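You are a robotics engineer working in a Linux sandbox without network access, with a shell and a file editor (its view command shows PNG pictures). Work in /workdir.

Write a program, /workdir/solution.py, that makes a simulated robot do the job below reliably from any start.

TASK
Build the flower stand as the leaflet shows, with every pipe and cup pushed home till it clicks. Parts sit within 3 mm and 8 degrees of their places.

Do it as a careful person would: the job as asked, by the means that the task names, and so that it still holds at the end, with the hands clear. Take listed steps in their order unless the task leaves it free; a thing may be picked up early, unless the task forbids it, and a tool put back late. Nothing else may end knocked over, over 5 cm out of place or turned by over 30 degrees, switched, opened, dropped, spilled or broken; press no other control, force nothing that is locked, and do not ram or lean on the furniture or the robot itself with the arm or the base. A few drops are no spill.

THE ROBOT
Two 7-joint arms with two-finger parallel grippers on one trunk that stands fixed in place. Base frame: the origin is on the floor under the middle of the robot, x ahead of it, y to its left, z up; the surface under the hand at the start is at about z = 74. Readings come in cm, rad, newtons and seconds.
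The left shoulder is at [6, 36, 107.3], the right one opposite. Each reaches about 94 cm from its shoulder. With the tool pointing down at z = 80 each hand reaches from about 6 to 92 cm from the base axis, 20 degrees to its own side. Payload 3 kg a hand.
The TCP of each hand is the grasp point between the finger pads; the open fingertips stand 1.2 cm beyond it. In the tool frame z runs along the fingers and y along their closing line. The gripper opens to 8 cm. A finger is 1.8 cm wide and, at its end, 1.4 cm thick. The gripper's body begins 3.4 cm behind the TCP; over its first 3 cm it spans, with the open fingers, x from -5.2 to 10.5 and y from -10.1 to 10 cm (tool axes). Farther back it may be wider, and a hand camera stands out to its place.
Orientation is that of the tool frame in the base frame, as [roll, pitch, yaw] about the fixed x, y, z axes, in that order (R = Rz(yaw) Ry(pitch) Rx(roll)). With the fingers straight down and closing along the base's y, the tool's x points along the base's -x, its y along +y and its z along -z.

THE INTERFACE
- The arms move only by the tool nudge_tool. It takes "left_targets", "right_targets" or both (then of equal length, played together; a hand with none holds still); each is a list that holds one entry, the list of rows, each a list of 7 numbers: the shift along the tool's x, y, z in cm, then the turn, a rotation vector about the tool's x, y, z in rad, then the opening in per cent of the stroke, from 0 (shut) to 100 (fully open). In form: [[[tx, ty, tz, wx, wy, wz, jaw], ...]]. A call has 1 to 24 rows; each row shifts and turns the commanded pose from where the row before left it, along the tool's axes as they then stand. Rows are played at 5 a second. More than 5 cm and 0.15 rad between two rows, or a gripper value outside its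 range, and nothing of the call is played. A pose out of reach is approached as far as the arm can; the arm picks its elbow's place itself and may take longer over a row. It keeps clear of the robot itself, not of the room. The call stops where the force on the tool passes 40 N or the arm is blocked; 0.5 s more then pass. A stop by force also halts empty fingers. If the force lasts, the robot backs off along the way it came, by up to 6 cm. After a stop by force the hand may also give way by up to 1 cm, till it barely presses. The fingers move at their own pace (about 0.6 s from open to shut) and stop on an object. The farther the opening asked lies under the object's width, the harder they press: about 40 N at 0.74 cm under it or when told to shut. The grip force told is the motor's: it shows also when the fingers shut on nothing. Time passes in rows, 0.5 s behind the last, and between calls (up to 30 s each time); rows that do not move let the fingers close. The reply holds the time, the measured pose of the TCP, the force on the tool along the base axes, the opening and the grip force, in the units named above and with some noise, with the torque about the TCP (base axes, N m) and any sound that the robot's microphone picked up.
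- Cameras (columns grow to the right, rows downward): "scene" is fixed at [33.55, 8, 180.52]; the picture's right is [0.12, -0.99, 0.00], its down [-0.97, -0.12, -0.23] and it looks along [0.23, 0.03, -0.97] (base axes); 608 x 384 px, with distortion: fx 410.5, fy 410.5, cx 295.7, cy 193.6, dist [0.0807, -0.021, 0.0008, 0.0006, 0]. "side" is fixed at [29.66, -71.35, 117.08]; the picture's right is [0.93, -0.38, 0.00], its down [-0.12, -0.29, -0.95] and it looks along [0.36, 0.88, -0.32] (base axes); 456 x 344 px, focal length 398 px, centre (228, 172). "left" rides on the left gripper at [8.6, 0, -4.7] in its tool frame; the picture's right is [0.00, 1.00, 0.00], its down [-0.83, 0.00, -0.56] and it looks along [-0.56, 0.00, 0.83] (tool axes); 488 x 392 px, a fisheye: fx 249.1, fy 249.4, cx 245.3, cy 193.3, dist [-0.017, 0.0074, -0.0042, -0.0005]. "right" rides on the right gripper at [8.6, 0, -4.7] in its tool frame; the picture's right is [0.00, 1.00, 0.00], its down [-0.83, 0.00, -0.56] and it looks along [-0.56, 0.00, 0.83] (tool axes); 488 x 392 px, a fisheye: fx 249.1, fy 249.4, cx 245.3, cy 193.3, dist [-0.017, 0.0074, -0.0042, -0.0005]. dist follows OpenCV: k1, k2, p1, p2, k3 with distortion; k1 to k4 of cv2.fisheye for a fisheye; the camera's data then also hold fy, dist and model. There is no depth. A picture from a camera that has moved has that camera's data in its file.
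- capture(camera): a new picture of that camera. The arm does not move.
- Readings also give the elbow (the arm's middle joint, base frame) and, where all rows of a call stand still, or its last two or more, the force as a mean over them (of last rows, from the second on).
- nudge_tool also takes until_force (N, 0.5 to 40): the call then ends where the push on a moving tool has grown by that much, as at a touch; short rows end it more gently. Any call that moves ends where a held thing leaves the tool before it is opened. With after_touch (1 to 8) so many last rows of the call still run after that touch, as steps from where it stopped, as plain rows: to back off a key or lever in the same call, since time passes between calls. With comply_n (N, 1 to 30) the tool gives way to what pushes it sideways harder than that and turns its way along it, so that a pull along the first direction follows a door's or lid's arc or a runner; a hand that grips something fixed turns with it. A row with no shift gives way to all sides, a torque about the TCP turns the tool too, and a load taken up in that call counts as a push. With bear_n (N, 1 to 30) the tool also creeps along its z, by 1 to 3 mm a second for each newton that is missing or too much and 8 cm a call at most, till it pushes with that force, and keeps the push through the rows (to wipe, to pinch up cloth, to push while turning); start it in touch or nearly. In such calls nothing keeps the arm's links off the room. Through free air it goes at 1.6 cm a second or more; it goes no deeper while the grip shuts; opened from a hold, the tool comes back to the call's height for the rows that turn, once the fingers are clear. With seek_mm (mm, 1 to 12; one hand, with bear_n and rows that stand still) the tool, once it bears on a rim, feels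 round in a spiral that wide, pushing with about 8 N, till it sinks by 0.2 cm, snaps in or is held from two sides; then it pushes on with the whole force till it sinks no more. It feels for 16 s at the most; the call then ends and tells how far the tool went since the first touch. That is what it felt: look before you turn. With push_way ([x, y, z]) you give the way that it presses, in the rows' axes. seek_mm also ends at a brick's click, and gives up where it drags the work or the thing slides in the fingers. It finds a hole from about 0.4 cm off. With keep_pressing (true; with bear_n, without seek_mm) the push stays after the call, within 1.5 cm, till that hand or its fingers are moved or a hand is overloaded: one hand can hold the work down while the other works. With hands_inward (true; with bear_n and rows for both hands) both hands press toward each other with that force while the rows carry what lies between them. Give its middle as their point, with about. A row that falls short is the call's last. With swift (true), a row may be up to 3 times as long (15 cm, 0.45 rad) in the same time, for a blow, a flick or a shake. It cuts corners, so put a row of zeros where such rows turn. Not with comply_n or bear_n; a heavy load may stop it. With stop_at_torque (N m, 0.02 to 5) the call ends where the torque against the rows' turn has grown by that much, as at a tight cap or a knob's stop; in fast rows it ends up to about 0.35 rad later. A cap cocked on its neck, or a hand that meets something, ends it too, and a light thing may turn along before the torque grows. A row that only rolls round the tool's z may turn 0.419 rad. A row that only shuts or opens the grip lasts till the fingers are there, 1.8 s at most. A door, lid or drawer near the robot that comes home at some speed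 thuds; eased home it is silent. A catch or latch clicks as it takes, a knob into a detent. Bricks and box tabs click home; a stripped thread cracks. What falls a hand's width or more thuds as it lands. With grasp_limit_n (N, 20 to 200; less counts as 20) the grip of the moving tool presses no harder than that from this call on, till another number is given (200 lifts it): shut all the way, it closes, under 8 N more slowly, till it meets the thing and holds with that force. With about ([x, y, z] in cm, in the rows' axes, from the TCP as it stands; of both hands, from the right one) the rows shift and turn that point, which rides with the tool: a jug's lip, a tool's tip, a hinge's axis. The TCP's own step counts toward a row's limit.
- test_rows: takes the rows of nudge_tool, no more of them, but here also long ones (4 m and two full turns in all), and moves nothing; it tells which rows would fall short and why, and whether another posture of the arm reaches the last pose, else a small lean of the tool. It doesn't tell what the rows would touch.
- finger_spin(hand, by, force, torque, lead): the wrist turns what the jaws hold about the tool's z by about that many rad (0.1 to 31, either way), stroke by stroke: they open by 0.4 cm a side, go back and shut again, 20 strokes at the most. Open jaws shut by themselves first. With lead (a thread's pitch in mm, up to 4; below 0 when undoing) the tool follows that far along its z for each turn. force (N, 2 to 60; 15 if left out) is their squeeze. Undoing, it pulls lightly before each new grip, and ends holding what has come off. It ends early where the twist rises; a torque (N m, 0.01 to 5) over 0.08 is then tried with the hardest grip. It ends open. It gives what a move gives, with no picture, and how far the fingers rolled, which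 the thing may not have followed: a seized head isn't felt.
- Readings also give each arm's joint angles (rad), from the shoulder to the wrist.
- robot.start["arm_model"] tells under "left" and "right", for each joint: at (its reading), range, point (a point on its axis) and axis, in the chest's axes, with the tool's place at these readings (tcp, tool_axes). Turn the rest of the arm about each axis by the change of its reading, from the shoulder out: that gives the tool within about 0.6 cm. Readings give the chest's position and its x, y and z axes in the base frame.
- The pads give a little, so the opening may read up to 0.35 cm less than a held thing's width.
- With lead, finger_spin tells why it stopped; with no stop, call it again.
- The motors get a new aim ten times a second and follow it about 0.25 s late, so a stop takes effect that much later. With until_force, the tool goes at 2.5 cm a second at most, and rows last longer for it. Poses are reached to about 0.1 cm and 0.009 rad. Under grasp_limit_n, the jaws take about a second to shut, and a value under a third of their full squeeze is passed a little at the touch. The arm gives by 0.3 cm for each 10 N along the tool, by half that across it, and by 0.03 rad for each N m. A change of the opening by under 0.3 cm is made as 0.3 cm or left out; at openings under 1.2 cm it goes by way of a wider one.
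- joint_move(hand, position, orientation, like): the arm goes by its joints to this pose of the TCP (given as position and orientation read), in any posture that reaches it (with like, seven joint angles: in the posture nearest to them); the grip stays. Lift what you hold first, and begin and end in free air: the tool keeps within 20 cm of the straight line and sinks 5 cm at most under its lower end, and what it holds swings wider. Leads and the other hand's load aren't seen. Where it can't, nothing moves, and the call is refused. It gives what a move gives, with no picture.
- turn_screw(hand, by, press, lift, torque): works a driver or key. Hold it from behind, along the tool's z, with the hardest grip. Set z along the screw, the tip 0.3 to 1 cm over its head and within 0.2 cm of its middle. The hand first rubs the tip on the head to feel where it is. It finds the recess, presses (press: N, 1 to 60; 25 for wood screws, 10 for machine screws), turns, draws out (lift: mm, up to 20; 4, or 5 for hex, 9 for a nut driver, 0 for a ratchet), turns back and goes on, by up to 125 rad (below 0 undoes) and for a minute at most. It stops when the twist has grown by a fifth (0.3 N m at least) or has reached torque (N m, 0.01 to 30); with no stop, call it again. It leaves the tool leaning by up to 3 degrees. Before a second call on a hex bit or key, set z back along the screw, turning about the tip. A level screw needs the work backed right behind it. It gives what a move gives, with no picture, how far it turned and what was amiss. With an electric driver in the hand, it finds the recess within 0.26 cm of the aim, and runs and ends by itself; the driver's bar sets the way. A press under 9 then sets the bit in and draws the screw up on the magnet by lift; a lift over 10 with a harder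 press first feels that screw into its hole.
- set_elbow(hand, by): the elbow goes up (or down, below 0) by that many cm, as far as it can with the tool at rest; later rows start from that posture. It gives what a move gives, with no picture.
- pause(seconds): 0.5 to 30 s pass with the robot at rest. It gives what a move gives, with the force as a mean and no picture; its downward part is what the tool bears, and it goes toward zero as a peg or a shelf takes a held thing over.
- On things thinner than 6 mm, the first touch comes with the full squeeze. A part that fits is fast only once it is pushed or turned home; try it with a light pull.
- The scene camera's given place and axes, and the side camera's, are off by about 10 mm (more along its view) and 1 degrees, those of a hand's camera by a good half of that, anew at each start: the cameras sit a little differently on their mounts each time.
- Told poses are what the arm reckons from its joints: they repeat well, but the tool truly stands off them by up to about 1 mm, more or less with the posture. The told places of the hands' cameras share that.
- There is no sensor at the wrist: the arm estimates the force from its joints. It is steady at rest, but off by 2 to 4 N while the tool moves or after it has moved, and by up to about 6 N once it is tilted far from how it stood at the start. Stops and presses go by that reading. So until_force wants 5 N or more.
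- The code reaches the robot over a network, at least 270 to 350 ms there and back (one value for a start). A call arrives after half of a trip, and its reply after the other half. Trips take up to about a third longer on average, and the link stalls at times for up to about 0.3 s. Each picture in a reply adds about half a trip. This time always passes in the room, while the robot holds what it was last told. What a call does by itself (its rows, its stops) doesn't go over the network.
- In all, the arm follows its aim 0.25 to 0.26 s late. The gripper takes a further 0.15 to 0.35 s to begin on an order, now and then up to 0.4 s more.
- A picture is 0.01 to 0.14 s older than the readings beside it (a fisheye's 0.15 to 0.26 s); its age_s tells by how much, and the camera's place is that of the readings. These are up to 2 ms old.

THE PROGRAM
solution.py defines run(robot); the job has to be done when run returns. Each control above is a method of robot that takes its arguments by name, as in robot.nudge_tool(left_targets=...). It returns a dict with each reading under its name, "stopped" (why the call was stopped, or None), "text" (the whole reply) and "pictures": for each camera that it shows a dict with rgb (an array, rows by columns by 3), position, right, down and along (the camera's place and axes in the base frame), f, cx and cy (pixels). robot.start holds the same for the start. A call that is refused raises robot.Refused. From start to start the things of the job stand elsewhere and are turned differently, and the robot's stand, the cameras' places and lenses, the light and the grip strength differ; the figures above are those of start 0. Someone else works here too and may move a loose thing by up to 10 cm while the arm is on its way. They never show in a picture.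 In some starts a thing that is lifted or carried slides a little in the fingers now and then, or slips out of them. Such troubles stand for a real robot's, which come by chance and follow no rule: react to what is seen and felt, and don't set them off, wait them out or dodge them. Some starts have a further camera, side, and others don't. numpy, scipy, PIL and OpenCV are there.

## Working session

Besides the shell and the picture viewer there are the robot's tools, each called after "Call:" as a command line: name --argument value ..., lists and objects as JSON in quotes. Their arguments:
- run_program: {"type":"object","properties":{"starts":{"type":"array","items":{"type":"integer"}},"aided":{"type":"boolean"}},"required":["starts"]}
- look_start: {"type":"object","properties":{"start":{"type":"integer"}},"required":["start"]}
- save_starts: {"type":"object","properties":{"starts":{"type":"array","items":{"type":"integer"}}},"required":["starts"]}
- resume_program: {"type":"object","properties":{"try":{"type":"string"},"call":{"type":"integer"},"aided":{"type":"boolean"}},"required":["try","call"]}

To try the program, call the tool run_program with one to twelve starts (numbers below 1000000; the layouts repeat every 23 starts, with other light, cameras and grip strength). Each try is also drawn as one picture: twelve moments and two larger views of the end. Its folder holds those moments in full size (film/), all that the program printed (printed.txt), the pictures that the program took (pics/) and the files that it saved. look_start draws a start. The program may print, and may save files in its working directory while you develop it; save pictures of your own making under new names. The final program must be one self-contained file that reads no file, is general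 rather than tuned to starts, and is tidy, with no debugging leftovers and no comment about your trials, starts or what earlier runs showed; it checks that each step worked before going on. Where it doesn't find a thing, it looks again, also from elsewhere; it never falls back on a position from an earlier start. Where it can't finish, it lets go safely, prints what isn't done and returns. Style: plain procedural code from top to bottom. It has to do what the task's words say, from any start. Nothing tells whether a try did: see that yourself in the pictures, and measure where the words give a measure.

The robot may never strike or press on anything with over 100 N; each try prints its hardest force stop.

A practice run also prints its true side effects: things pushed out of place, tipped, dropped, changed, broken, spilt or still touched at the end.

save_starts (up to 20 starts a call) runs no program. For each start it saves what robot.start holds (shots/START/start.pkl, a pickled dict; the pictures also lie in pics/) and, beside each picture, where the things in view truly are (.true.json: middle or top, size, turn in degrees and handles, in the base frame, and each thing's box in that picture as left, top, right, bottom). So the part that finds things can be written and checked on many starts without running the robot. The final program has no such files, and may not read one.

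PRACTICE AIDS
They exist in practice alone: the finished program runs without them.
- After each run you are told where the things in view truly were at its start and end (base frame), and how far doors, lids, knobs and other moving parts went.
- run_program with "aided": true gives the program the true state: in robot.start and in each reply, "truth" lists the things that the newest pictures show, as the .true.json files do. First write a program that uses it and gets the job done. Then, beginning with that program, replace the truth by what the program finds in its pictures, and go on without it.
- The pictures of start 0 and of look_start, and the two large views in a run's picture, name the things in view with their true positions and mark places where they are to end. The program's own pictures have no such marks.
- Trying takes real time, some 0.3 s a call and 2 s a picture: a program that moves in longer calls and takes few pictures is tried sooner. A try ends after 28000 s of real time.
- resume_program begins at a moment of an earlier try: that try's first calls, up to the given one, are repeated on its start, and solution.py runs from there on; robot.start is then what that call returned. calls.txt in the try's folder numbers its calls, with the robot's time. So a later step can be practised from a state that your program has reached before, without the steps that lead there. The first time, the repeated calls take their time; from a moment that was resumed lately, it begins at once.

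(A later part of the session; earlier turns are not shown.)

```bash
cd /workdir; cat dev/p6_plan.py
```

```text
# ---------------------------------------------------------------- planning grips and ways

STATE = {}
BUILT = ["hub"]
SITE = {}
HOVER = 7.0
PAD = 0.35
SWEEP = 13.7

FINGER_BALLS = np.array([(x, y, 1.02, 0.2) for x in (-0.68, 0.68) for y in (0.2, 1.22)]
                        + [(x, 0.72, z, 0.72) for x in (-0.25, 0.25) for z in (0.5, -0.3)]
                        + [(0, 1.35, -1.3, 1.1), (0, 1.5, -2.4, 1.25)])
PALM_BALLS = np.array([(0, y, -5.3, 2.0) for y in np.linspace(-8.4, 8.4, 9)] + [(0, y, -7.5, 2.8) for y in np.linspace(-7.8, 7.8, 6)]
                      + [(x, y, -4.6, 1.1) for x in (-0.8, 0.8) for y in (-9.2, -5.2, -3.2, 3.2, 5.2, 9.2)]
                      + [(x, y, -4.1, 0.7) for x in (-1.1, 1.1) for y in (-1.2, 0, 1.2)]
                      + [(-4.4, y, z, 0.9) for y in (-0.8, 0.8) for z in (-5.1, -6.3, -7.5)]
                      + [(9.2, 0, -6.4, 1.9), (7.2, 0, -7.1, 0.9), (5.7, 0, -7.7, 0.9), (4.2, 0, -8.3, 0.9)]
                      + [(0, 0, -12, 4.8), (0, 0, -16, 5.0), (0, 0, -21, 6.0), (4.7, 4.7, -13.3, 2.8), (4.7, -4.7, -13.3, 2.8)])

# Round stretches by which a part can be held: origin, axis, and for each place on it (height, radius, cost).
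HOLDS = {
    "hub": [((0, 0, 0), Z, [(3.0, 1.35, 0)])],
    "hub side": [((0, 0, 0), -X, [(2.7, 1.35, 0)])],
    "leg": [((0, 0, 0), Z, [(7.1, 1.0, 0), (5.5, 1.0, 0.6)])],
    "upright": [((0, 0, 0), Z, [(8.2, 1.35, 0), (4.8, 1.0, 0.5), (1.5, 1.0, 1.5)])],
    "long riser": [((0, 0, 0), Z, [(8.7, 1.35, 0), (5.2, 1.0, 0.5), (1.5, 1.0, 1.5)])],
    "short riser": [((0, 0, 0), Z, [(5.5, 1.15, 0), (2.2, 0.8, 1.0)])],
    "ring": [((0, 0, 0), Z, [(1.45, 2.9, 0), (1.7, 2.9, 0.3)])],
    "ring aside": [((0, 0, 0), Z, [(1.2, 2.9, 0), (1.5, 2.9, 0.2)])],
    "fork": [((5.5, 0, 0), Z, [(6.9, 1.35, 0)]), ((-5.5, 0, 0), Z, [(6.9, 1.15, 0.2)])],
    "fork collar": [((0, 0, 0), Z, [(3.2, 1.3, 0), (3.6, 1.3, 0.3)])],
    "wide cup": [((0, 0, 0), Z, [(4.5, 2.6, 0), (1.0, 1.0, 2.0)])],
    "narrow cup": [((0, 0, 0), Z, [(4.5, 2.0, 0), (1.0, 0.8, 2.0)])],
}
SLANTS = {"ring": (39, 43, 47, 51), "ring aside": (45, 60, 75, 90), "hub side": (12, 20), "fork collar": (70, 80, 90)}


def tool(hand):
    return tool_pose(STATE, hand)


def joints(hand):
    return np.array(STATE[hand + "_joint angles"])


def other(hand):
    return HANDS[hand == "left"]


def load_of(hand):
    return [name for name in HELD if HELD[name] == hand]


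def placed(name):
    return tool(HELD[name]) @ POSES[name] if name in HELD else POSES[name]


def loose_parts():
    return [name for name in PARTS if name in POSES and name not in BUILT and name not in HELD]


def hand_balls(poses, widths, load=()):
    """Balls (x, y, z, radius) that cover the gripper at each of many poses, and what it carries."""
    fingers = FINGER_BALLS + np.broadcast_to(widths, len(poses))[:, None, None] * [0, 0.5, 0, 0]
    rigid = np.vstack([PALM_BALLS] + [table_of(skin_of([name])[::13], [0.3]) for name in load])
    balls = np.concatenate([fingers, fingers * [1, -1, 1, 1], np.tile(rigid, (len(poses), 1, 1))], 1)
    balls[..., :3] = balls[..., :3] @ poses[:, :3, :3].transpose(0, 2, 1) + poses[:, None, :3, 3]
    return balls


def arm_balls(hand, q):
    points = forward(hand, q)[1]
    shoulder, elbow, wrist = points[:, 1], points[:, 3], points[:, 4]
    centres = [(shoulder + elbow) / 2] + [elbow + (wrist - elbow) * share for share in np.linspace(0, 1, 6)]
    return np.concatenate([np.stack(centres, 1), np.full((len(q), len(centres), 1), 8.0)], 2)


def obstacles(without=(), arm=None):
    """The surfaces of the parts, and of one of the arms, as a tree of points."""
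    points = [np.zeros((1, 3))] + [carry(placed(name), shape_of(name)["skin"]) for name in PARTS if name in POSES and name not in without]
    if arm:
        balls = np.vstack([hand_balls(tool(arm)[None], STATE[arm + "_gripper_width"])[0], arm_balls(arm, joints(arm)[None])[0]])
        points += [balls[:, :3] + balls[:, 3:] * unit(np.array(way)) for way in itertools.product((-1, 0, 1), repeat=3)]
    return cKDTree(np.vstack(points))


def clearance(balls, tree, slabs=FIXTURES):
    centres = balls[..., :3]
    return (np.minimum(tree.query(centres, distance_upper_bound=12)[0], slab_gap(centres, slabs)) - balls[..., 3]).min(-1)


def pose_costs(hand, poses, widths, tree, offsets=(0 * Z,), least=0.12):
    """How awkward each tool pose is, also when shifted by the offsets; infinite out of reach or too near anything."""
    gap, widths = np.full(len(poses), 9.0), np.broadcast_to(widths, len(poses))
    for offset in offsets:
        live = gap > least
        gap[live] = np.minimum(gap[live], clearance(hand_balls(poses[live], widths[live]) + [*offset, 0], tree))
    costs, q, live = np.full(len(poses), np.inf), np.zeros((len(poses), 7)), np.flatnonzero(gap > least)
    if len(live):
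        q[live], reached = solve_joints(hand, poses[live])
        moved = poses[live].copy()
        moved[:, :3, 3] += offsets[-1]
        far, reached_too = solve_joints(hand, moved, q[live])
        room = np.minimum(joint_room(hand, q[live]), joint_room(hand, far))
        bend = np.minimum(q[live, 3], far[:, 3])
        free = reached & reached_too & (room > 0.12) & (bend > 0.6) & (clearance(arm_balls(hand, q[live]), tree) > 1)
        cost = (4 * np.maximum(0.55 - room, 0) + 3 * np.maximum(1.05 - bend, 0) + 0.3 * np.maximum(np.abs(q[live, 4]) - 0.6, 0)
                + 2 * np.maximum(least + 0.35 - gap[live], 0) + 0.2 * np.maximum(least + 2 - gap[live], 0))
        costs[live[free]] = cost[free]
    return costs, q


def grips_of(hold, pose):
    """The ways to hold a part at this pose from above: tool poses in the part's frame, its width, the opening and a cost for each."""
    rows, flips = [], (-1,) if hold == "hub side" else (1, -1)
    for origin, axis, places in HOLDS[hold]:
        up = pose[2, :3] - pose[2, :3] @ axis * axis
        first = unit(up) if np.linalg.norm(up) > 0.5 else np.roll(axis, 1)
        for swing, slant in itertools.product(range(0, 360, 15), np.radians(SLANTS.get(hold, range(-90, 91, 15)))):
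            out = turn(axis, swing) @ first
            z, x = -math.sin(slant) * axis - math.cos(slant) * out, math.sin(slant) * out - math.cos(slant) * axis
            y = np.cross(z, x)
            if z @ pose[2, :3] > -0.55 or abs(y @ pose[2, :3]) > 0.35 or hold == "fork" and abs(y[0]) < 0.85:
                continue
            for (height, radius, cost), flip, lift, spare in itertools.product(places, flips, (0, 0.3, 0.6), (0.7, 0.3)):
                G = frame(np.column_stack([flip * x, flip * y, z]), origin + height * axis + lift * out - PAD * z)
                rows.append((G, 2 * radius, 2 * (radius + spare),
                             cost + lift ** 2 + 1.5 * (0.7 - spare) + 2 * abs(y @ pose[2, :3]) + 0.25 * (flip < 0) + 0.3 * (1 + z @ pose[2, :3])))
    return [np.array(column) for column in zip(*rows)]


def sweep(*corners):
    """Offsets at short steps along a way that begins with no offset."""
    corners = [0 * Z, *corners]
    return [a + (b - a) * t for a, b in zip(corners, corners[1:]) for t in np.linspace(0, 1, 2 + int(math.dist(a, b) / 2))[1:]]


def picks_of(hand, hold, pose, tree):
    """The grips that this hand can take on a part at this pose."""
    grips = grips_of(hold, pose)
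    if not grips:
        return None
    poses, widths, openings, costs = grips
    more, q = pose_costs(hand, pose @ poses, openings, tree, [0 * Z] + sweep(HOVER * Z))
    free = np.isfinite(more)
    costs = costs + more + RANDOM.uniform(0, 0.15 * min(STATE["setbacks"], 4), len(costs))
    return dict(grip=poses[free], width=widths[free], opening=openings[free], cost=costs[free], q=q[free]) if free.any() else None


def best_plan(hand, name, picks, goals, tree, offsets, tries=6):
    """The cheapest pair of a pick and a goal for the part that this hand can bring together and leave again, or None."""
    if picks is None:
        return None
    goals, own = np.asarray(goals), cKDTree(shape_of(name)["skin"])
    which, goal = np.indices((len(picks["grip"]), len(goals))).reshape(2, -1)
    poses = goals[goal] @ picks["grip"][which]
    lean = 1 + poses[:, 2, 2]
    guess = np.where(lean < 0.55, picks["cost"][which] + 2 * lean ** 2 + 2 * np.abs(poses[:, 2, 1]), np.inf)
    order = np.argsort(guess)[:np.isfinite(guess).sum()]
    marks = np.round(table_of(poses[order, :3].reshape(-1, 12), picks["opening"][which[order], None]), 2) @ np.sqrt(np.arange(2, 15) * math.pi)
    order, best = order[np.sort(np.unique(marks, return_index=True)[1])], None
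    for batch in [order[i:i + 300] for i in range(0, len(order), 300)][:tries]:
        if best and guess[batch[0]] > best["cost"]:
            break
        batch = batch[clearance(hand_balls(poses[batch], picks["width"][which[batch]]), tree) > 0.2]
        for rise in (1, 2.5, 4.5, HOVER):
            balls = hand_balls(picks["grip"][which[batch]], picks["opening"][which[batch]])
            gaps = own.query(balls[..., :3] + rise * goals[goal[batch], None, 2, :3], distance_upper_bound=7)[0] - balls[..., 3]
            batch = batch[gaps.min(1) > 0.12]
        more, q = pose_costs(hand, poses[batch], picks["opening"][which[batch]], tree, [0 * Z] + offsets)
        costs = guess[batch] + more + 0.12 * np.abs(q - picks["q"][which[batch]]).max(1)
        if len(batch) and costs.min() < (best["cost"] if best else np.inf):
            i = batch[costs.argmin()]
            best = dict({key: picks[key][which[i]] for key in picks}, hand=hand, goal=goals[goal[i]], cost=costs.min())
    return best


def cheapest(plans):
    return min(filter(None, plans), key=lambda plan: plan["cost"], default=None)


def find_way(hand, goal, q_goal, width):
    """Tool poses along clear ways to the goal, the best first: straight out, across with the joints turning evenly, and straight in."""
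    load, start = load_of(hand), tool(hand)
    tree, tight = obstacles(load, other(hand)), []

    def gaps(poses, q):
        return np.minimum(clearance(hand_balls(poses, width, load), tree), clearance(arm_balls(hand, q), tree))

    def shortfall(poses, q):
        """How far a stretch falls short of a comfortable clearance; infinite if it is too close."""
        gone, gap = np.linalg.norm(poses[:, :3, 3] - np.array([start, goal])[:, None, :3, 3], axis=2), gaps(poses, q)
        if (gap < np.minimum((ends - 0.4 + 0.03 * gone).min(0), 0.5)).any():
            return np.inf
        return (np.minimum((ends - 0.3 + 0.25 * gone).min(0), 3.0) - gap).max()

    def exits(pose, q):
        """Straight stretches that lead away from a pose: each as its cost, its shortfall, its poses and the last posture."""
        palm = carry(pose, -8 * Z)
        aside = [unit((towards - palm) * [1, 1, 0]) for towards in (ARMS[hand]["points"][0], 2 * palm - placed("hub")[:3, 3] if "hub" in POSES else palm)]
        found = [(0, -1, [pose], q)]
        for way, extra in zip([Z, -pose[:3, 2], unit(aside[0] + 0.7 * Z), unit(aside[1] + 0.7 * Z)], (0, 6, 8, 8)):
            poses, posture, worst = [pose], q, -1
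            for length in range(2, 38, 2):
                poses = poses + [shifted(pose, length * way)]
                (posture,), (reached,) = solve_joints(hand, poses[-1][None], posture)
                worst = max(worst, shortfall(poses[-1][None], posture[None])) if reached else np.inf
                if np.isinf(worst):
                    break
                if length in ((4, 8, 14, 20, 28, 36) if extra == 0 else (8, 16, 26)):
                    found.append((length + extra, worst, poses, posture))
        return found

    def across(a, b, drawn_in):
        via = (a + b) / 2 - [0, drawn_in, 0, 0, 0, 0, 0]
        q = np.vstack([np.linspace(c, d, 3 + int(np.abs(c - d).max() / 0.08))[1:] for c, d in ((a, via), (via, b))])
        return forward(hand, q)[0], q

    ends = gaps(np.array([start, goal]), np.array([joints(hand), q_goal]))[:, None]
    direct = across(joints(hand), q_goal, 0)
    if shortfall(*direct) <= 0:
        yield np.array([*direct[0][:-1], goal])
    choices = itertools.product(exits(start, joints(hand)), exits(goal, q_goal), (0, 0.4))
    for out, back, drawn_in in sorted(choices, key=lambda way: way[0][0] + way[1][0] + 50 * way[2] + 15 * max(way[0][1], way[1][1], 0)):
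        poses, q = across(out[3], back[3], drawn_in)
        lack, way = shortfall(poses, q), np.array([*out[2][1:], *poses[:-1], *back[2][::-1]])
        if lack <= max(out[1], back[1], 0):
            yield way
        elif np.isfinite(lack):
            tight.append((lack, way))
    yield from (way for _, way in sorted(tight, key=lambda way: way[0]))


# Where each part goes: the part that takes it, its origin there, and how far it slides on.
JOINTS = {
    "leg": ("hub", (DEPTH, 0, 0), DEPTH), "upright": ("hub", (0, 0, 2.1), DEPTH), "ring": ("upright", (0, 0, -0.75), 10.05),
    "fork": ("upright", (0, 0, 7.5), DEPTH), "long riser": ("fork", (5.5, 0, 6.2), DEPTH), "short riser": ("fork", (-5.5, 0, 6.2), DEPTH),
    "wide cup": ("long riser", (0, 0, 8.0), DEPTH), "narrow cup": ("short riser", (0, 0, 4.8), DEPTH),
}


def seat_of(name):
    parent, spot, _ = JOINTS[kind_of(name)]
    hub, base = placed("hub"), placed(parent)
    return frame(align(hub[:3, 2], base[:3, 2]) @ hub[:3, :3] @ turn(Y, 90 * (name in LEGS)), carry(base, spot))


def plan_fitting(name):
    """The best way to take a part from where it lies straight to its seat, with that seat in the camera's view, or None."""
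    seat, depth, plans = seat_of(name), JOINTS[kind_of(name)][2], []
    goals = [seat @ frame(turn(Z, spin)) for spin in range(0, 360, 90 if name == "fork" else 15)]
    way_out = (depth + 1) * seat[:3, 2]
    bracing = "right" if load_of("right") else None
    for hand in ["left"] if name in LEGS else HANDS:
        picks = picks_of(hand, kind_of(name), POSES[name], obstacles(arm=bracing))
        if picks:
            cameras = picks["grip"] @ MOUNTS[hand]
            sight = unit(-Z - cameras[:, :3, 3])
            central, grazing = (sight * cameras[:, :3, 2]).sum(1), -sight[:, 2] * (name != "ring")
            picks["cost"] = picks["cost"] + np.where(central > 0.77, 2 * ramp(central, 0.88, 0.77) + 2 * ramp(grazing, 0.9, 0.98), np.inf)
        plans.append(best_plan(hand, name, picks, goals, obstacles([name], bracing), sweep(way_out, way_out + 4 * Z)))
    return cheapest(plans)


def could_fit(name, pose):
    """What fitting a part from this pose would cost once its turn has come; infinite if it cannot be done."""
    known = dict(POSES)
    for part in [part for part in loose_parts() if in_the_way(part)] + (BUILT[1:] if name in LEGS else []):
        del POSES[part]
    if name in LEGS or len(BUILT) <= len(LEGS):
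        POSES["hub"] = SITE["pose"]
    for part in PARTS[len(LEGS) + 1:PARTS.index(name)]:
        if part not in BUILT:
            POSES[part] = seat_of(part)
    POSES[name] = pose
    plan = plan_fitting(name)
    POSES.update(known)
    for part in set(POSES) - set(known):
        del POSES[part]
    return plan["cost"] if plan else np.inf


def in_the_way(name, site=None):
    """Whether a part lies where the legs are fed in and swung round."""
    local = carry(inverse(SITE["pose"] if site is None else site), skin_of([name]))
    return bool((np.hypot(local[:, 0], local[:, 1]) < SWEEP + 1.3 + 3 * (local[:, 2] > 1.8)).any()
                or (np.hypot(local[:, 0] - SWEEP, local[:, 1]) < 3.6).any())


def choose_site():
    """The hub's pose on the board for building: room to swing the legs, easy for both arms, and with little to clear away."""
    sites = np.array([frame(turn(Z, feed), carry(POSES["board"], [x, y, 2.15]))
                      for x, y, feed in itertools.product(range(-4, 5, 2), range(-10, 11), range(60, 121, 15))])
    rim = np.vstack([SWEEP * around(SWEEP, 1.5), (SWEEP + 2.8) * X]) - 0.6 * Z
    empty = obstacles(PARTS)
    sites = sites[[slab_gap(carry(site, rim), FIXTURES[1:]).min() > 1.2 for site in sites]]
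    require(len(sites), "there is no room on the board")
    costs = (pose_costs("right", sites @ frame(down(0, -16), -2.7 * X), 4, empty, [0 * Z, HOVER * Z])[0]
             + pose_costs("left", sites @ frame(down(0, 30), 9 * X + 0.5 * Z), 4, empty, [0 * Z, HOVER * Z])[0])
    require(np.isfinite(costs.min()), "the arms cannot meet over the board")
    for i in np.flatnonzero(costs < costs.min() + 2):
        costs[i] += (sum((1.5 if name in LEGS else 0.5) * in_the_way(name, sites[i]) for name in loose_parts())
                     + 0.02 * math.dist(sites[i, :2, 3], POSES["board"][:2, 3]) + 0.3 * abs(sites[i, 0, 0]) - 100)
    SITE["pose"] = sites[costs.argmin()]


def stands_free(name, pose, tree):
    """Whether a part could be left at this pose: on an even surface, apart from other things and from the stand."""
    skin = carry(pose, shape_of(name)["skin"])
    feet = skin[skin[:, 2] < skin[:, 2].min() + 0.25]
    feet = (feet[::len(feet) // 10 + 1, None] + 1.2 * around(1, 1)).reshape(-1, 3)
    skin = skin[::5]
    if feet[0, 2] < TABLE + 0.5:
        cells = np.clip(np.int32((skin[:, :2] - BARE["low"]) / 0.5), 0, np.array(BARE["room"].shape) - 1)
        if BARE["room"][tuple(cells.T)].min() < 2:
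            return False
    return (np.abs(slab_gap(feet, holes=True)).max() < 0.4 and slab_gap(skin + 0.5 * Z).min() > 0.3
            and slab_gap(skin, ["rest", "leaflet"]).min() > skin[:, 2].min() - TABLE - 0.1
            and tree.query(skin, distance_upper_bound=4)[0].min() > 3.2
            and np.linalg.norm(skin[:, :2] - SITE["pose"][:2, 3], axis=1).min() > SWEEP + 4.5)


def plan_parking(name):
    """A way to put a part aside so that it can be fitted from there later, or None."""
    pose, tree = POSES[name], obstacles([name])
    picks = {hand: picks_of(hand, "ring aside" if name == "ring" else kind_of(name), pose, obstacles()) for hand in HANDS}
    spots = carry(POSES["board"], [(x, y, 0) for x in np.arange(-21, 16, 3) for y in np.arange(-66, 67, 3)])
    spots[:, 2] = TABLE + 6
    spots[:, 2] -= slab_gap(spots, FIXTURES[:2])
    spots = spots[np.argsort(np.linalg.norm(spots - SITE["pose"][:3, 3] + 6 * X, axis=1) + RANDOM.uniform(0, 3 * STATE["setbacks"], len(spots)))]
    for lean, roll, _ in sorted(RESTS[kind_of(name)], key=lambda rest: -resting(name, *rest[:2])[2, :3] @ pose[2, :3] if name == "fork"
                                else abs(rest[0] - angle(pose[:3, 2], Z))):
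        rest = resting(name, lean, roll)
        spins = [0] if name == "fork" or lean == 0 else [round(math.degrees(math.atan2(pose[2, 1], -pose[2, 0])))] if abs(pose[2, 2]) < 0.7 else range(0, 360, 30)
        found = []
        for hand in [hand for hand in HANDS if picks[hand]]:
            shoulder, tried = ARMS[hand]["points"][0], []
            for spot in spots[np.linalg.norm(spots - shoulder, axis=1) < 86]:
                if len(tried) == 5 or any(math.dist(spot, past) < 7 for past in tried):
                    continue
                goals = [frame(turn(Z, yaw), spot) @ rest for yaw in range(0, 360, 30)]
                goals = [goal for goal in goals if stands_free(name, goal, tree)]
                if len(goals) > 3:
                    tried.append(spot)
                    goals.sort(key=lambda goal: -goal[:2, 2] @ unit(spot - shoulder)[:2])
                    for goal in goals[::2]:
                        plan = best_plan(hand, name, picks[hand], [goal @ frame(turn(Z, spin)) for spin in spins], tree, sweep(HOVER * Z), 2)
                        if plan:
                            plan["cost"] += (could_fit(name, goal) if name != "hub" else 0) + math.dist(spot, pose[:3, 3]) / 40
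                            if np.isfinite(plan["cost"]):
                                found.append(plan)
                                break
                    if found and found[-1]["hand"] == hand:
                        break
        if found:
            return cheapest(found)
    return None


def plan_shove(name):
    """Where shut fingers can come down beside a hemmed-in part and push it into the open, or None."""
    pose, skin, others, plans = POSES[name], skin_of([name]), obstacles([name]), []
    board, middle = POSES["board"], carry(pose, middle_of(name))
    centres = [carry(pose, origin + height * axis) for origin, axis, places in HOLDS[kind_of(name)] for height, _, _ in places]
    for azimuth in math.degrees(math.atan2(board[1, 0], board[0, 0])) + np.arange(0, 360, 30):
        way, after = turn(Z, azimuth) @ X, []
        for distance in (1.8, 3.5, 5.5, 8, 11):
            moved, forward_by = skin[::5] + distance * way, way @ board[:3, 0]
            at_edge = forward_by < -0.1 and carry(inverse(board), middle + distance * way)[0] < 1.5 - SHAPES["board"]["half"][0]
            if at_edge or slab_gap(moved + 0.4 * Z).min() < 0 or others.query(moved)[0].min() < 0.4:
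                break
            after = [picks["cost"].min() for hand in HANDS if (picks := picks_of(hand, kind_of(name), shifted(pose, 0.8 * distance * way), others))]
            if after:
                break
        if not after:
            continue
        starts, costs = [], []
        for centre, high, flip, pitch in itertools.product(centres, (-0.3, 0.1, 0.35, 0.6), (0, 180), (0, -12, 12)):
            behind = ((skin - centre)[np.abs((skin - centre) @ np.cross(Z, way)) < 1.4] @ way).min()
            starts.append(frame(down(azimuth + flip, pitch), centre + (behind - 1.3) * way + (1.22 + high) * Z))
            costs.append(3 * high + abs(pitch) / 15 + distance / 4 + min(after) / 2 + max(-forward_by, 0))
        for hand in HANDS:
            total = (costs + pose_costs(hand, np.array(starts), 0, obstacles(), [0 * Z] + sweep(HOVER * Z), 0.05)[0]
                     + pose_costs(hand, np.array(starts), 0, others, sweep(distance * way), 0.05)[0])
            if np.isfinite(total.min()):
                plans.append(dict(hand=hand, grip=inverse(pose) @ starts[total.argmin()], way=way, distance=distance, cost=total.min()))
    return cheapest(plans)
```

```bash
cd /workdir; cat dev/p7_move.py dev/p3_arm.py dev/p1_geom.py dev/tail.py
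```

```text
# ---------------------------------------------------------------- moving the arms

JAWS = {hand: 8.0 for hand in HANDS}


def require(condition, trouble):
    if not condition:
        raise RuntimeError(trouble)


def take_readings(reply):
    STATE.update(reply)
    STATE["clicks"] += sum("heard" in line and ("snap" in line or "click" in line) for line in reply["text"].splitlines())


def rows_through(hand, poses, step, swing):
    """Rows that lead the tool through the poses at an even pace, none longer than step (cm) or swing (rad)."""
    poses = [tool(hand), *poses]
    moves = [(b[:3, 3] - a[:3, 3], rotvec(a[:3, :3].T @ b[:3, :3])) for a, b in zip(poses, poses[1:])]
    marks = np.cumsum([0] + [max(np.linalg.norm(shift) / step, np.linalg.norm(spin) / swing, 1e-6) for shift, spin in moves])
    rows, last = [], poses[0]
    for share in np.interp(np.linspace(0, marks[-1], math.ceil(marks[-1]) + 1)[1:], marks, np.arange(len(marks))):
        i = min(int(share), len(moves) - 1)
        pose = shifted(poses[i] @ twist(np.r_[0, 0, 0, moves[i][1] * (share - i)]), moves[i][0] * (share - i))
        change, last = inverse(last) @ pose, pose
        rows.append([*change[:3, 3].tolist(), *rotvec(change[:3, :3]).tolist(), JAWS[hand] / 0.08])
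    return rows


def play(robot, hand, rows, until_force=None):
    """Plays rows. Tells whether they ended early at the force asked; any other stop is a trouble."""
    for i in range(0, len(rows), 24):
        options = {"until_force": until_force} if until_force else {}
        take_readings(robot.nudge_tool(**{hand + "_targets": [rows[i:i + 24]]}, **options))
        if STATE["stopped"]:
            require(until_force and "as was asked" in STATE["stopped"], "the %s arm %s" % (hand, STATE["stopped"]))
            return True
    return False


def still(hand):
    return [[0.0] * 6 + [JAWS[hand] / 0.08]]


def move(robot, hand, goal, step=1.5, until_force=None):
    return play(robot, hand, rows_through(hand, [goal], step, 0.06) + still(hand), until_force)


def set_jaws(robot, hand, opening):
    JAWS[hand] = min(float(opening), 8.0)
    play(robot, hand, still(hand) * 2)


def in_reach(robot, hand, poses):
    coarse = max(1.0, len(rows_through(hand, poses, 6, 0.2)) / 23)
    return "fall short" not in robot.test_rows(**{hand + "_targets": [rows_through(hand, poses, 6 * coarse, 0.2 * coarse)]})["text"]


def travel(robot, hand, goal):
    """Takes the tool to the goal by a way that keeps the arm and its load clear of everything known."""
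    q_goal, reached = solve_joints(hand, goal[None])
    require(reached[0], "a pose is out of the %s arm's reach" % hand)
    width = max(STATE[hand + "_gripper_width"], JAWS[hand])
    for poses in itertools.islice(find_way(hand, goal, q_goal[0], width), 12):
        if in_reach(robot, hand, poses):
            play(robot, hand, rows_through(hand, poses, 3.5, 0.13) + still(hand))
            require(near(tool(hand), goal, 1.5, 5), "the %s arm fell short" % hand)
            return
    require(False, "the %s arm has no clear way" % hand)


def down(yaw, pitch=0):
    return turn(Z, yaw) @ np.diag([-1.0, 1.0, -1.0]) @ turn(Y, pitch)


def park(robot, hand):
    """Takes an empty hand out of the other's way, to its own side."""
    side = np.sign(ARMS[hand]["points"][0, 1])
    goal = frame(down(20 * side), [42, 56 * side, 104])
    if not load_of(hand) and not near(tool(hand), goal, 1.5, 5):
        travel(robot, hand, goal)


def look(robot, hand):
    return make_view(hand, robot.capture(camera=hand)["pictures"][hand], STATE)


def look_at(robot, hand, target, distance):
    """A view of a spot from about above it, from the nearest pose that is free."""
    out = target - ARMS[hand]["points"][0]
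    azimuth, poses, costs = math.degrees(math.atan2(out[1], out[0])), [], []
    for yaw, pitch, back, farther in itertools.product((0, -35, 35), (14, 4, -6, -16), (0, 6, 12, 20), (0, 7, 14)):
        R = down(0.7 * azimuth + yaw, pitch)
        eye = target - back * unit(out * [1, 1, 0]) - (distance + farther) * R @ MOUNTS[hand][:3, 2]
        poses.append(frame(R, eye - R @ MOUNTS[hand][:3, 3]))
        costs.append(abs(yaw) / 70 + (14 - pitch) / 30 + back / 8 + farther / 8)
    costs = costs + pose_costs(hand, np.array(poses), 8.0, obstacles(arm=other(hand)), least=4)[0]
    require(np.isfinite(costs.min()), "the %s hand finds no place to look from" % hand)
    JAWS[hand] = 8.0
    travel(robot, hand, poses[costs.argmin()])
    return look(robot, hand)


# ---------------------------------------------------------------- arm kinematics

ARMS = {}


def read_arms(start):
    chest = frame(np.array(start["chest axes"]).T, start["chest position"])
    for hand, model in start["arm_model"].items():
        axes = unit(np.array(model["axis"]) @ chest[:3, :3].T)
        tool = Rotation.from_matrix(chest[:3, :3] @ np.array(model["tool_axes"]).T).as_matrix()
        ARMS[hand] = dict(at=np.array(model["at"]), range=np.array(model["range"]), axes=axes,
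                          cross=np.array([np.cross(np.eye(3), a) for a in axes]),
                          points=carry(chest, model["point"]), tool=frame(tool, carry(chest, model["tcp"])))


def tool_pose(readings, hand):
    return frame(Rotation.from_euler("xyz", readings[hand + "_orientation"]).as_matrix(), readings[hand + "_position"])


def corners(*sections):
    """The corners of a block whose sections are given as (z, x from, x to, y from, y to)."""
    return np.array([(x, y, s[0]) for s in sections for x in s[1:3] for y in s[3:5]], float)


def gripper_blocks(width):
    """The gripper as convex blocks in the tool frame."""
    finger = [corners((1.22, -0.88, 0.88, 0, 1.42), (-0.5, -0.9, 0.9, 0, 1.65)),
              corners((-0.5, -0.9, 0.9, 0.3, 1.65), (-2.0, -1.05, 1.05, 0.6, 2.62), (-3.4, -1.05, 1.05, 0, 2.62))]
    body = [corners((-3.4, -1.9, 1.9, y, y + 3.4), (-7, -2.7, 2.7, y, y + 3.4)) for y in np.arange(-10.2, 10, 3.4)]
    return [(block + Y * width / 2) * [1, side, 1] for side in (1, -1) for block in finger] + body


def forward(hand, q):
    """For rows of joint angles: the tool's poses, a point on each joint's axis, and the axes."""
    arm = ARMS[hand]
    R, t = np.tile(np.eye(3), (len(q), 1, 1)), np.zeros((len(q), 3))
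    points, axes = [], []
    for i, K in enumerate(arm["cross"]):
        points.append(R @ arm["points"][i] + t)
        axes.append(R @ arm["axes"][i])
        d = (q[:, i] - arm["at"][i])[:, None, None]
        R = R @ (np.eye(3) + np.sin(d) * K + (1 - np.cos(d)) * (K @ K))
        t = points[-1] - R @ arm["points"][i]
    T = np.tile(np.eye(4), (len(q), 1, 1))
    T[:, :3, :3], T[:, :3, 3] = R, t
    return T @ arm["tool"], np.stack(points, 1), np.stack(axes, 1)


def joint_room(hand, q):
    low, high = ARMS[hand]["range"].T
    return np.minimum(q - low, high - q).min(-1)


def solve_joints(hand, goals, seed=None):
    """Joint angles for many tool poses, and which of the poses they reach. With a seed the posture stays near it."""
    arm = ARMS[hand]
    low, high = arm["range"].T
    if seed is None:
        q = np.tile([0, 0.6, 0, 1.5, 0, 0.9, 0], (len(goals), 1)).astype(float)
        out = goals[:, :3, 3] - 15 * goals[:, :3, 2] - arm["points"][0]
        q[:, 0] = np.arctan2(out[:, 1], out[:, 0]) * arm["axes"][0, 2]
        T, _, axes = forward(hand, q)
        rest = Rotation.from_matrix(T[:, :3, :3].transpose(0, 2, 1) @ goals[:, :3, :3]).as_quat()
        q[:, 6] = 2 * np.arctan2(rest[:, 2], rest[:, 3]) * np.sign((axes[:, 6] * T[:, :3, 2]).sum(1))
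    else:
        q = np.array(np.broadcast_to(seed, (len(goals), 7)), float)
    rounds = 30 if seed is None else 12
    for n in range(rounds + 1):
        if seed is None and n < 15:
            middle = (low[6] + high[6]) / 2
            q[:, 6] = (q[:, 6] - middle + math.pi) % (2 * math.pi) - math.pi + middle
        T, points, axes = forward(hand, q)
        miss = np.hstack([goals[:, :3, 3] - T[:, :3, 3],
                          20 * Rotation.from_matrix(goals[:, :3, :3] @ T[:, :3, :3].transpose(0, 2, 1), ).as_rotvec()])
        if n == rounds:
            return q, (np.linalg.norm(miss, axis=1) < 0.1) & (joint_room(hand, q) > 0.03)
        J = np.concatenate([np.cross(axes, T[:, None, :3, 3] - points), 20 * axes], 2).transpose(0, 2, 1)
        wish = np.maximum(low + 0.45 - q, 0) - np.maximum(q - high + 0.45, 0)
        if seed is None:
            wish -= q * [0, 0, 0.25, 0, 0.1, 0, 0]
        wish *= 0.6 * (n < rounds - 4)
        miss -= (J @ wish[:, :, None])[:, :, 0]
        step = wish + (J.transpose(0, 2, 1) @ np.linalg.solve(J @ J.transpose(0, 2, 1) + 0.5 * np.eye(6), miss[:, :, None]))[:, :, 0]
        q += step / np.maximum(1, np.abs(step).max(1, keepdims=True) / 0.4)
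        q[:, :6] = np.clip(q[:, :6], low[:6], high[:6])
        q[:, 3] = np.maximum(q[:, 3], 0.52)
import itertools
import math

import cv2
import numpy as np
from scipy.spatial import cKDTree
from scipy.spatial.transform import Rotation

cv2.setNumThreads(1)
X, Y, Z = np.eye(3)
HANDS = ("left", "right")
RANDOM = np.random.default_rng(0)
TRACE = []  # DEV


def unit(v):
    return v / np.maximum(np.linalg.norm(v, axis=-1, keepdims=True), 1e-12)


def frame(R=np.eye(3), p=(0, 0, 0)):
    T = np.eye(4)
    T[:3, :3], T[:3, 3] = R, p
    return T


def turn(axis, degrees):
    return Rotation.from_rotvec(np.asarray(axis, float) * math.radians(degrees)).as_matrix()


def rotvec(R):
    return Rotation.from_matrix(R).as_rotvec()


def twist(v):
    return frame(Rotation.from_rotvec(v[3:]).as_matrix(), v[:3])


def inverse(T):
    return frame(T[:3, :3].T, -T[:3, :3].T @ T[:3, 3])


def carry(T, points):
    return np.asarray(points, float) @ T[:3, :3].T + T[:3, 3]


def shifted(T, by):
    return frame(T[:3, :3], T[:3, 3] + by)


def align(a, b):
    """The smallest rotation that takes direction a to direction b."""
    axis = np.cross(a, b)
    return Rotation.from_rotvec(unit(axis) * math.atan2(np.linalg.norm(axis), np.dot(a, b))).as_matrix()


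def angle(a, b):
    return math.degrees(math.atan2(np.linalg.norm(np.cross(a, b)), np.dot(a, b)))


def near(a, b, distance, degrees):
    return math.dist(a[:3, 3], b[:3, 3]) < distance and np.linalg.norm(rotvec(a[:3, :3].T @ b[:3, :3])) < math.radians(degrees)


def turned_about(point, R):
    return frame(R, point - R @ point)


import pickle, traceback, time as _time
MOST_SETBACKS = 5
_LOG, _run, _look, _NOTES = [], run, look, open("notes.txt", "w", buffering=1)
np.set_printoptions(precision=2, suppress=True, linewidth=200)
_print = print


def note(*a):
    _print("%4.0f v%d" % (STATE.get("time", 0), len(_LOG) - 1), *[x if isinstance(x, str) else np.round(x, 2) for x in a], file=_NOTES)


def print(*a):
    note(*a)
    if not a[0].startswith("Putting"):
        _print("%.0f" % STATE.get("time", 0), *a)


def look(robot, hand):
    reply = robot.capture(camera=hand)
    picture = reply["pictures"][hand]
    _LOG.append(dict(hand=hand, state={k: v for k, v in STATE.items() if k not in ("pictures", "arm_model", "truth")}, truth=reply.get("truth"),
                     picture=dict(picture, rgb=cv2.imencode(".png", picture["rgb"])[1]), poses=dict(POSES), held=dict(HELD), mounts=dict(MOUNTS),
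                     casts=dict(CASTS), built=list(BUILT), site=dict(SITE)))
    with open("views.pkl", "ab") as f:
        pickle.dump(_LOG[-1], f)
    _LOG[-1] = None
    return make_view(hand, picture, STATE)


class _Proxy:
    def __init__(self, robot):
        self.robot, self.start, self.Refused = robot, robot.start, robot.Refused

    def __getattr__(self, name):
        def call(**kw):
            reply = getattr(self.robot, name)(**kw)
            extra = [l for l in reply.get("text", "").split("\n") if not l.startswith(("time", "left_", "right_", "chest")) and "allow a turn" not in l
                     and "as was asked" not in l and "every row is in reach" not in l]
            if name != "capture" and extra:
                note("  TEXT", name, " | ".join(extra)[:400])
            if name == "nudge_tool":
                h = "left" if "left_targets" in kw else "right"
                _CALLS.write("%.1f %s rows %d uf %s %s p %s F %s w %s q %s\n" % (reply["time"], h[0], len(kw[h + "_targets"][0]), kw.get("until_force"), "STOP" if reply["stopped"] else "",
                             reply[h + "_position"], reply[h + "_ft_force"], reply[h + "_gripper_width"], np.round(reply[h + "_joint angles"], 2)))
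            return reply
        return call


_CALLS = open("moves.txt", "w", buffering=1)


def run(robot):
    pickle.dump(robot.start, open("start.pkl", "wb"))
    t = _time.time()
    try:
        _run(_Proxy(robot))
    except Exception:
        _print(traceback.format_exc()[-900:])
    _print("real %.0f cpu %.0f" % (_time.time() - t, _time.process_time()))
```

```bash
cd /workdir; cat dev/mock.py; cat runs/016_start219/notes.txt | grep -v neighbour | head -40; cat runs/016_start219/printed.txt
```

```text
# kinematic stand-in for the robot: checks plans and logic on the true layouts, without pictures
exec(open('/workdir/dev/lib.py').read())
cv2.setNumThreads(1)
MOST_SETBACKS=2
def note(*a): pass
class Mock:
    class Refused(Exception): pass
    def __init__(s,n):
        s.start=pickle.load(open('/workdir/shots/%d/start.pkl'%n,'rb')); read_arms(s.start); s.t=0; s.calls=0; s.edge={}; s.worst=9
        s.q={h:np.array(s.start[h+'_joint angles']) for h in HANDS}; s.T={h:tool_pose(s.start,h) for h in HANDS}; s.w={h:8. for h in HANDS}
    def reply(s,stopped=None,text=''):
        r=dict(stopped=stopped,text=text,time=s.t)
        for h in HANDS: r.update({h+'_position':s.T[h][:3,3].copy(),h+'_orientation':Rotation.from_matrix(s.T[h][:3,:3]).as_euler('xyz'),h+'_joint angles':s.q[h],h+'_gripper_width':s.w[h],h+'_ft_force':[0,0,0]})
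        return r
    def nudge_tool(s,until_force=None,**kw):
        (k,(rows,)),=kw.items(); h=k[:-8]; assert len(rows)<=24; s.calls+=1; s.t+=.85
        for r in rows:
            assert np.linalg.norm(r[:3])<=5 and np.linalg.norm(r[3:6])<=.15 and 0<=r[6]<=100,r
            s.t+=max(.2,np.linalg.norm(r[:3])/2.5 if until_force else 0)
            s.T[h]=s.T[h]@twist(np.array(r[:6])); q,ok=solve_joints(h,s.T[h][None],s.q[h]); s.q[h]=q[0]
            if load_of(h) and JAWS[h]==0: s.edge.setdefault((load_of(h)[0],len(SUM)),[]).append((carry(inverse(POSES['board']),carry(s.T[h]@POSES[load_of(h)[0]],middle_of(load_of(h)[0])))[0]+17.5,s.T[h][2,3]))
            if not ok[0]: print('   !! out of reach',h,s.T[h][:3,3],q[0])
            s.w[h]=r[6]*.08 if r[6]>0 else s.width[h]
            if (until_force==5 or until_force==6 and len(rows)==13) and np.linalg.norm(r[:3])>0: return s.reply('as was asked') 
            if until_force and until_force>15: return s.reply('as was asked','heard: snap')
        return s.reply()
    def test_rows(s,**kw):
        (k,(rows,)),=kw.items(); assert len(rows)<=24; s.t+=.35; return dict(text='ok')
def look(robot,hand): robot.t+=1; return None
def confirm(names,views): pass
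def check_hold(*a): pass
def sight_seat(*a): pass
_pick=pick
def pick(robot,plan,names):
    robot.width=dict(getattr(robot,'width',{}),**{plan['hand']:plan['width']-.12}); P=placed(names[0])@plan['grip']; G=plan['goal']@plan['grip']
    if VERB: print('  %3.0fs %-11s %s cost %.1f open %.1f  pick %s tilt %.0f  goal %s tilt %.0f'%(robot.t,names[0],plan['hand'][0],plan['cost'],plan['opening']-plan['width'],P[:3,3].round(0),angle(P[:3,2],-Z),G[:3,3].round(0),angle(G[:3,2],-Z)))
    SUM.append('%s%s%.1f'%(names[0][:2],'.' if plan['hand']=='left' else ':',plan['cost']) if names[0] not in LEGS[1:] and not (names[0]=='hub' and len(BUILT)>1) else ''); return _pick(robot,plan,names)
_put=put_down
def put_down(robot,plan,name): _put(robot,plan,name); POSES[name]=plan['goal']; SUM.append('>')
_shove=shove
def shove(robot,plan,name): robot.width=dict(getattr(robot,'width',{}),**{plan['hand']:0}); _shove(robot,plan,name); POSES[name]=shifted(POSES[name],plan['distance']*plan['way']); SUM.append('shove %s %.1f %.1f'%(plan['way'],plan['distance'],plan['cost']))
def survey(robot):
    if not SITE: choose_site(); SUM.append('site %s %.0f |'%((SITE['pose'][:2,3]-POSES['board'][:2,3]).round(0),angle(SITE['pose'][:3,0],X)))
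def prepare(n):
    reset(); views,L=load(RUNS[n]); P,M,C=pickle.load(open('/workdir/tmp/gt%d.pkl'%n,'rb')); POSES.update(P); MOUNTS.update(M); CASTS.update(C)
    if POSES['board'][0,0]<0: POSES['board']=POSES['board']@frame(turn(Z,180))
    for v in views: v['free']=free_range(v)
    find_leaflet(views); find_bare_table(views)
    for k in PARTS: POSES[k]=shifted(POSES[k],-Z*floor_gaps([k]).min())
    BUILT[1:]=[]; SITE.clear(); UNCLICKED.clear(); JAWS.update(left=8.,right=8.)
if __name__=='__main__':
  VERB='-v' in sys.argv
  for n in [int(a) for a in sys.argv[1:] if a.isdigit()]:
    prepare(n); SUM=[]; t0=time.time(); m=Mock(n); _print=print
    if not VERB: print=lambda *a: SUM.append('[%s]'%a[0]) if not a[0].startswith(('Putting','The fl')) else None
    run(m); print=_print
    SUM.append('\n     edge: '+'; '.join('%s from %.0f to %.0f least %.0f at6 %.0f top %.0f'%(k[0],e[0][0],e[-1][0],min(x for x,z in e),([x for x,z in e if z>e[0][1]+4]+[99])[0],max(z for x,z in e)) for k,e in m.edge.items() if min(x for x,z in e)<6))
    print(n,'cpu %.0f robot %.0f calls %d'%(time.time()-t0,m.t,m.calls),' '.join(x for x in SUM if x),flush=True)
def draw(fn,extra=()):
    im=np.full((560,900,3),255,np.uint8); c=POSES['board'][:3,3]
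    def px(P): return np.int32(np.stack([450-(P[:,1]-c[1])*6.5,300-(P[:,0]-c[0])*6.5],1))
    if BARE:
        g=np.argwhere(BARE['room']>2)*.5+BARE['low']
        for u in px(g): cv2.circle(im,tuple(u),2,(235,235,235),-1)
    for k in POSES:
        P=carry(placed(k),shape_of(k)['skin']); col=(0,120,200) if k in FIXTURES else (200,0,0) if k in BUILT else (0,0,0) if k not in HELD else (0,0,255)
        for u in px(P): cv2.circle(im,tuple(u),1,col,-1)
        if k not in BUILT and k not in LEGS: cv2.putText(im,k,tuple(px(P.mean(0)[None])[0]+[15,0]),0,.4,(0,120,0),1)
    cv2.imwrite(fn,im); return im
  52 v13 again block 0.00 hub 0.00 leg 1 0.00 leg 2 0.00 leg 3 0.00 leg 4 0.00 wide cup 0.00 narrow cup 0.00 ring 0.00 upright 0.00 fork 0.00 long riser 0.00 short riser 0.00
  52 v13 found block 0.72 [ 56.1  -22.    75.61] 0.09
  52 v13 found hub 0.54 [36.37  9.66 77.23] 15.89
  52 v13 found leg 1 0.72 [44.08 31.61 76.46] 89.7
  52 v13 found leg 2 0.7 [50.27 31.61 76.5 ] 89.53
  52 v13 found leg 3 0.64 [62.64 31.63 76.55] 90.02
  52 v13 found leg 4 0.61 [56.44 31.61 76.59] 89.97
  52 v13 found wide cup 0.69 [ 46.88 -10.29  77.38] 0.59
  52 v13 found narrow cup 0.72 [53.73  1.24 76.42] 72.09
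  52 v13 found ring 0.83 [66.85 -3.92 75.94] 1.05
  52 v13 found upright 0.69 [53.85 11.26 76.11] 86.5
  52 v13 found fork 0.57 [ 66.06 -20.88  78.88] 0.75
  52 v13 found long riser 0.56 [39.12  2.26 75.84] 89.88
  52 v13 found short riser 0.59 [ 51.59 -36.94  74.98] 86.21
  52 v13 Putting the narrow cup aside.
  52 v13 pick narrow cup left 2.09 [55.28  0.33 77.57] 26.94 [42.01 18.32 77.65] 27.0
  85 v14 confirm narrow cup 0.76 [ 0.02  0.03 -0.02]
  90 v15 confirm narrow cup 0.8 [0.01 0.01 0.05]
  90 v15 pick correction narrow cup [ 0.04 -0.01 -0.02]
  98 v16 hold narrow cup 0.9 [-0.  0. -0.] [-0.   -0.11  0.  ]
 108 v16 Putting the upright aside.
 108 v16 pick upright left 2.6 [50.35 10.54 76.99] 3.63 [ 54.85 -22.1   78.52] 3.01
 118 v17 confirm upright 0.73 [-0.05  0.05 -0.04]
 123 v18 confirm upright 0.75 [ 0.02 -0.    0.  ]
 123 v18 pick correction upright [ 0.02  0.02 -0.07]
 133 v19 hold upright 0.86 [ 0.01  0.02 -0.01] [-0.   -0.13  0.27]
 143 v19 Putting the ring aside.
 143 v19 pick ring left 4.02 [66.81 -3.92 76.74] 1.88 [53.06 49.94 75.85] 0.0
 160 v20 confirm ring 0.82 [-0.11  0.04 -0.11]
 165 v21 confirm ring 0.8 [0.01 0.01 0.04]
 165 v21 pick correction ring [-0.06  0.06 -0.07]
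 180 v22 hold ring 0.69 [0.   0.   0.01] [ 0.01 -0.03  0.  ]
 191 v22 pick hub right 0.4 [35.68  9.69 79.37] 15.7 [58.09  6.94 79.89] 0.0
 204 v23 confirm hub 0.62 [ 0.01 -0.01 -0.02]
 210 v24 confirm hub 0.65 [-0.   -0.02 -0.01]
 210 v24 pick correction hub [ 0.02 -0.03  0.05]
 213 v24   TEXT nudge_tool stopped in row 6 (right hand): the held thing left the tool; the commanded pose is now the measured one
 215 v24 Setback: the right arm stopped in row 6 (right hand): the held thing left the tool; the commanded pose is now the measured one.
 215 v24   TEXT nudge_tool heard: thud
 264 v36 again block 0.75 hub 0.05 leg 1 0.71 leg 2 0.69 leg 3 0.62 leg 4 0.65 wide cup 0.67 narrow cup 0.74 ring 0.83 upright 0.51 fork 0.58 long riser 0.54 short riser 0.54
215 Setback: the right arm stopped in row 6 (right hand): the held thing left the tool; the commanded pose is now the measured one.
264 I do not see the hub.
264 Setback: the hub or the block is not in sight.
330 I do not see the hub.
330 Setback: the hub or the block is not in sight.
402 I do not see the hub.
402 Setback: the hub or the block is not in sight.
466 I do not see the hub.
466 Setback: the hub or the block is not in sight.
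537 I do not see the hub.
537 Setback: the hub or the block is not in sight.
558 Not done: leg 1, leg 2, leg 3, leg 4, upright, ring, fork, long riser, short riser, wide cup, narrow cup.
real 1327 cpu 192
```

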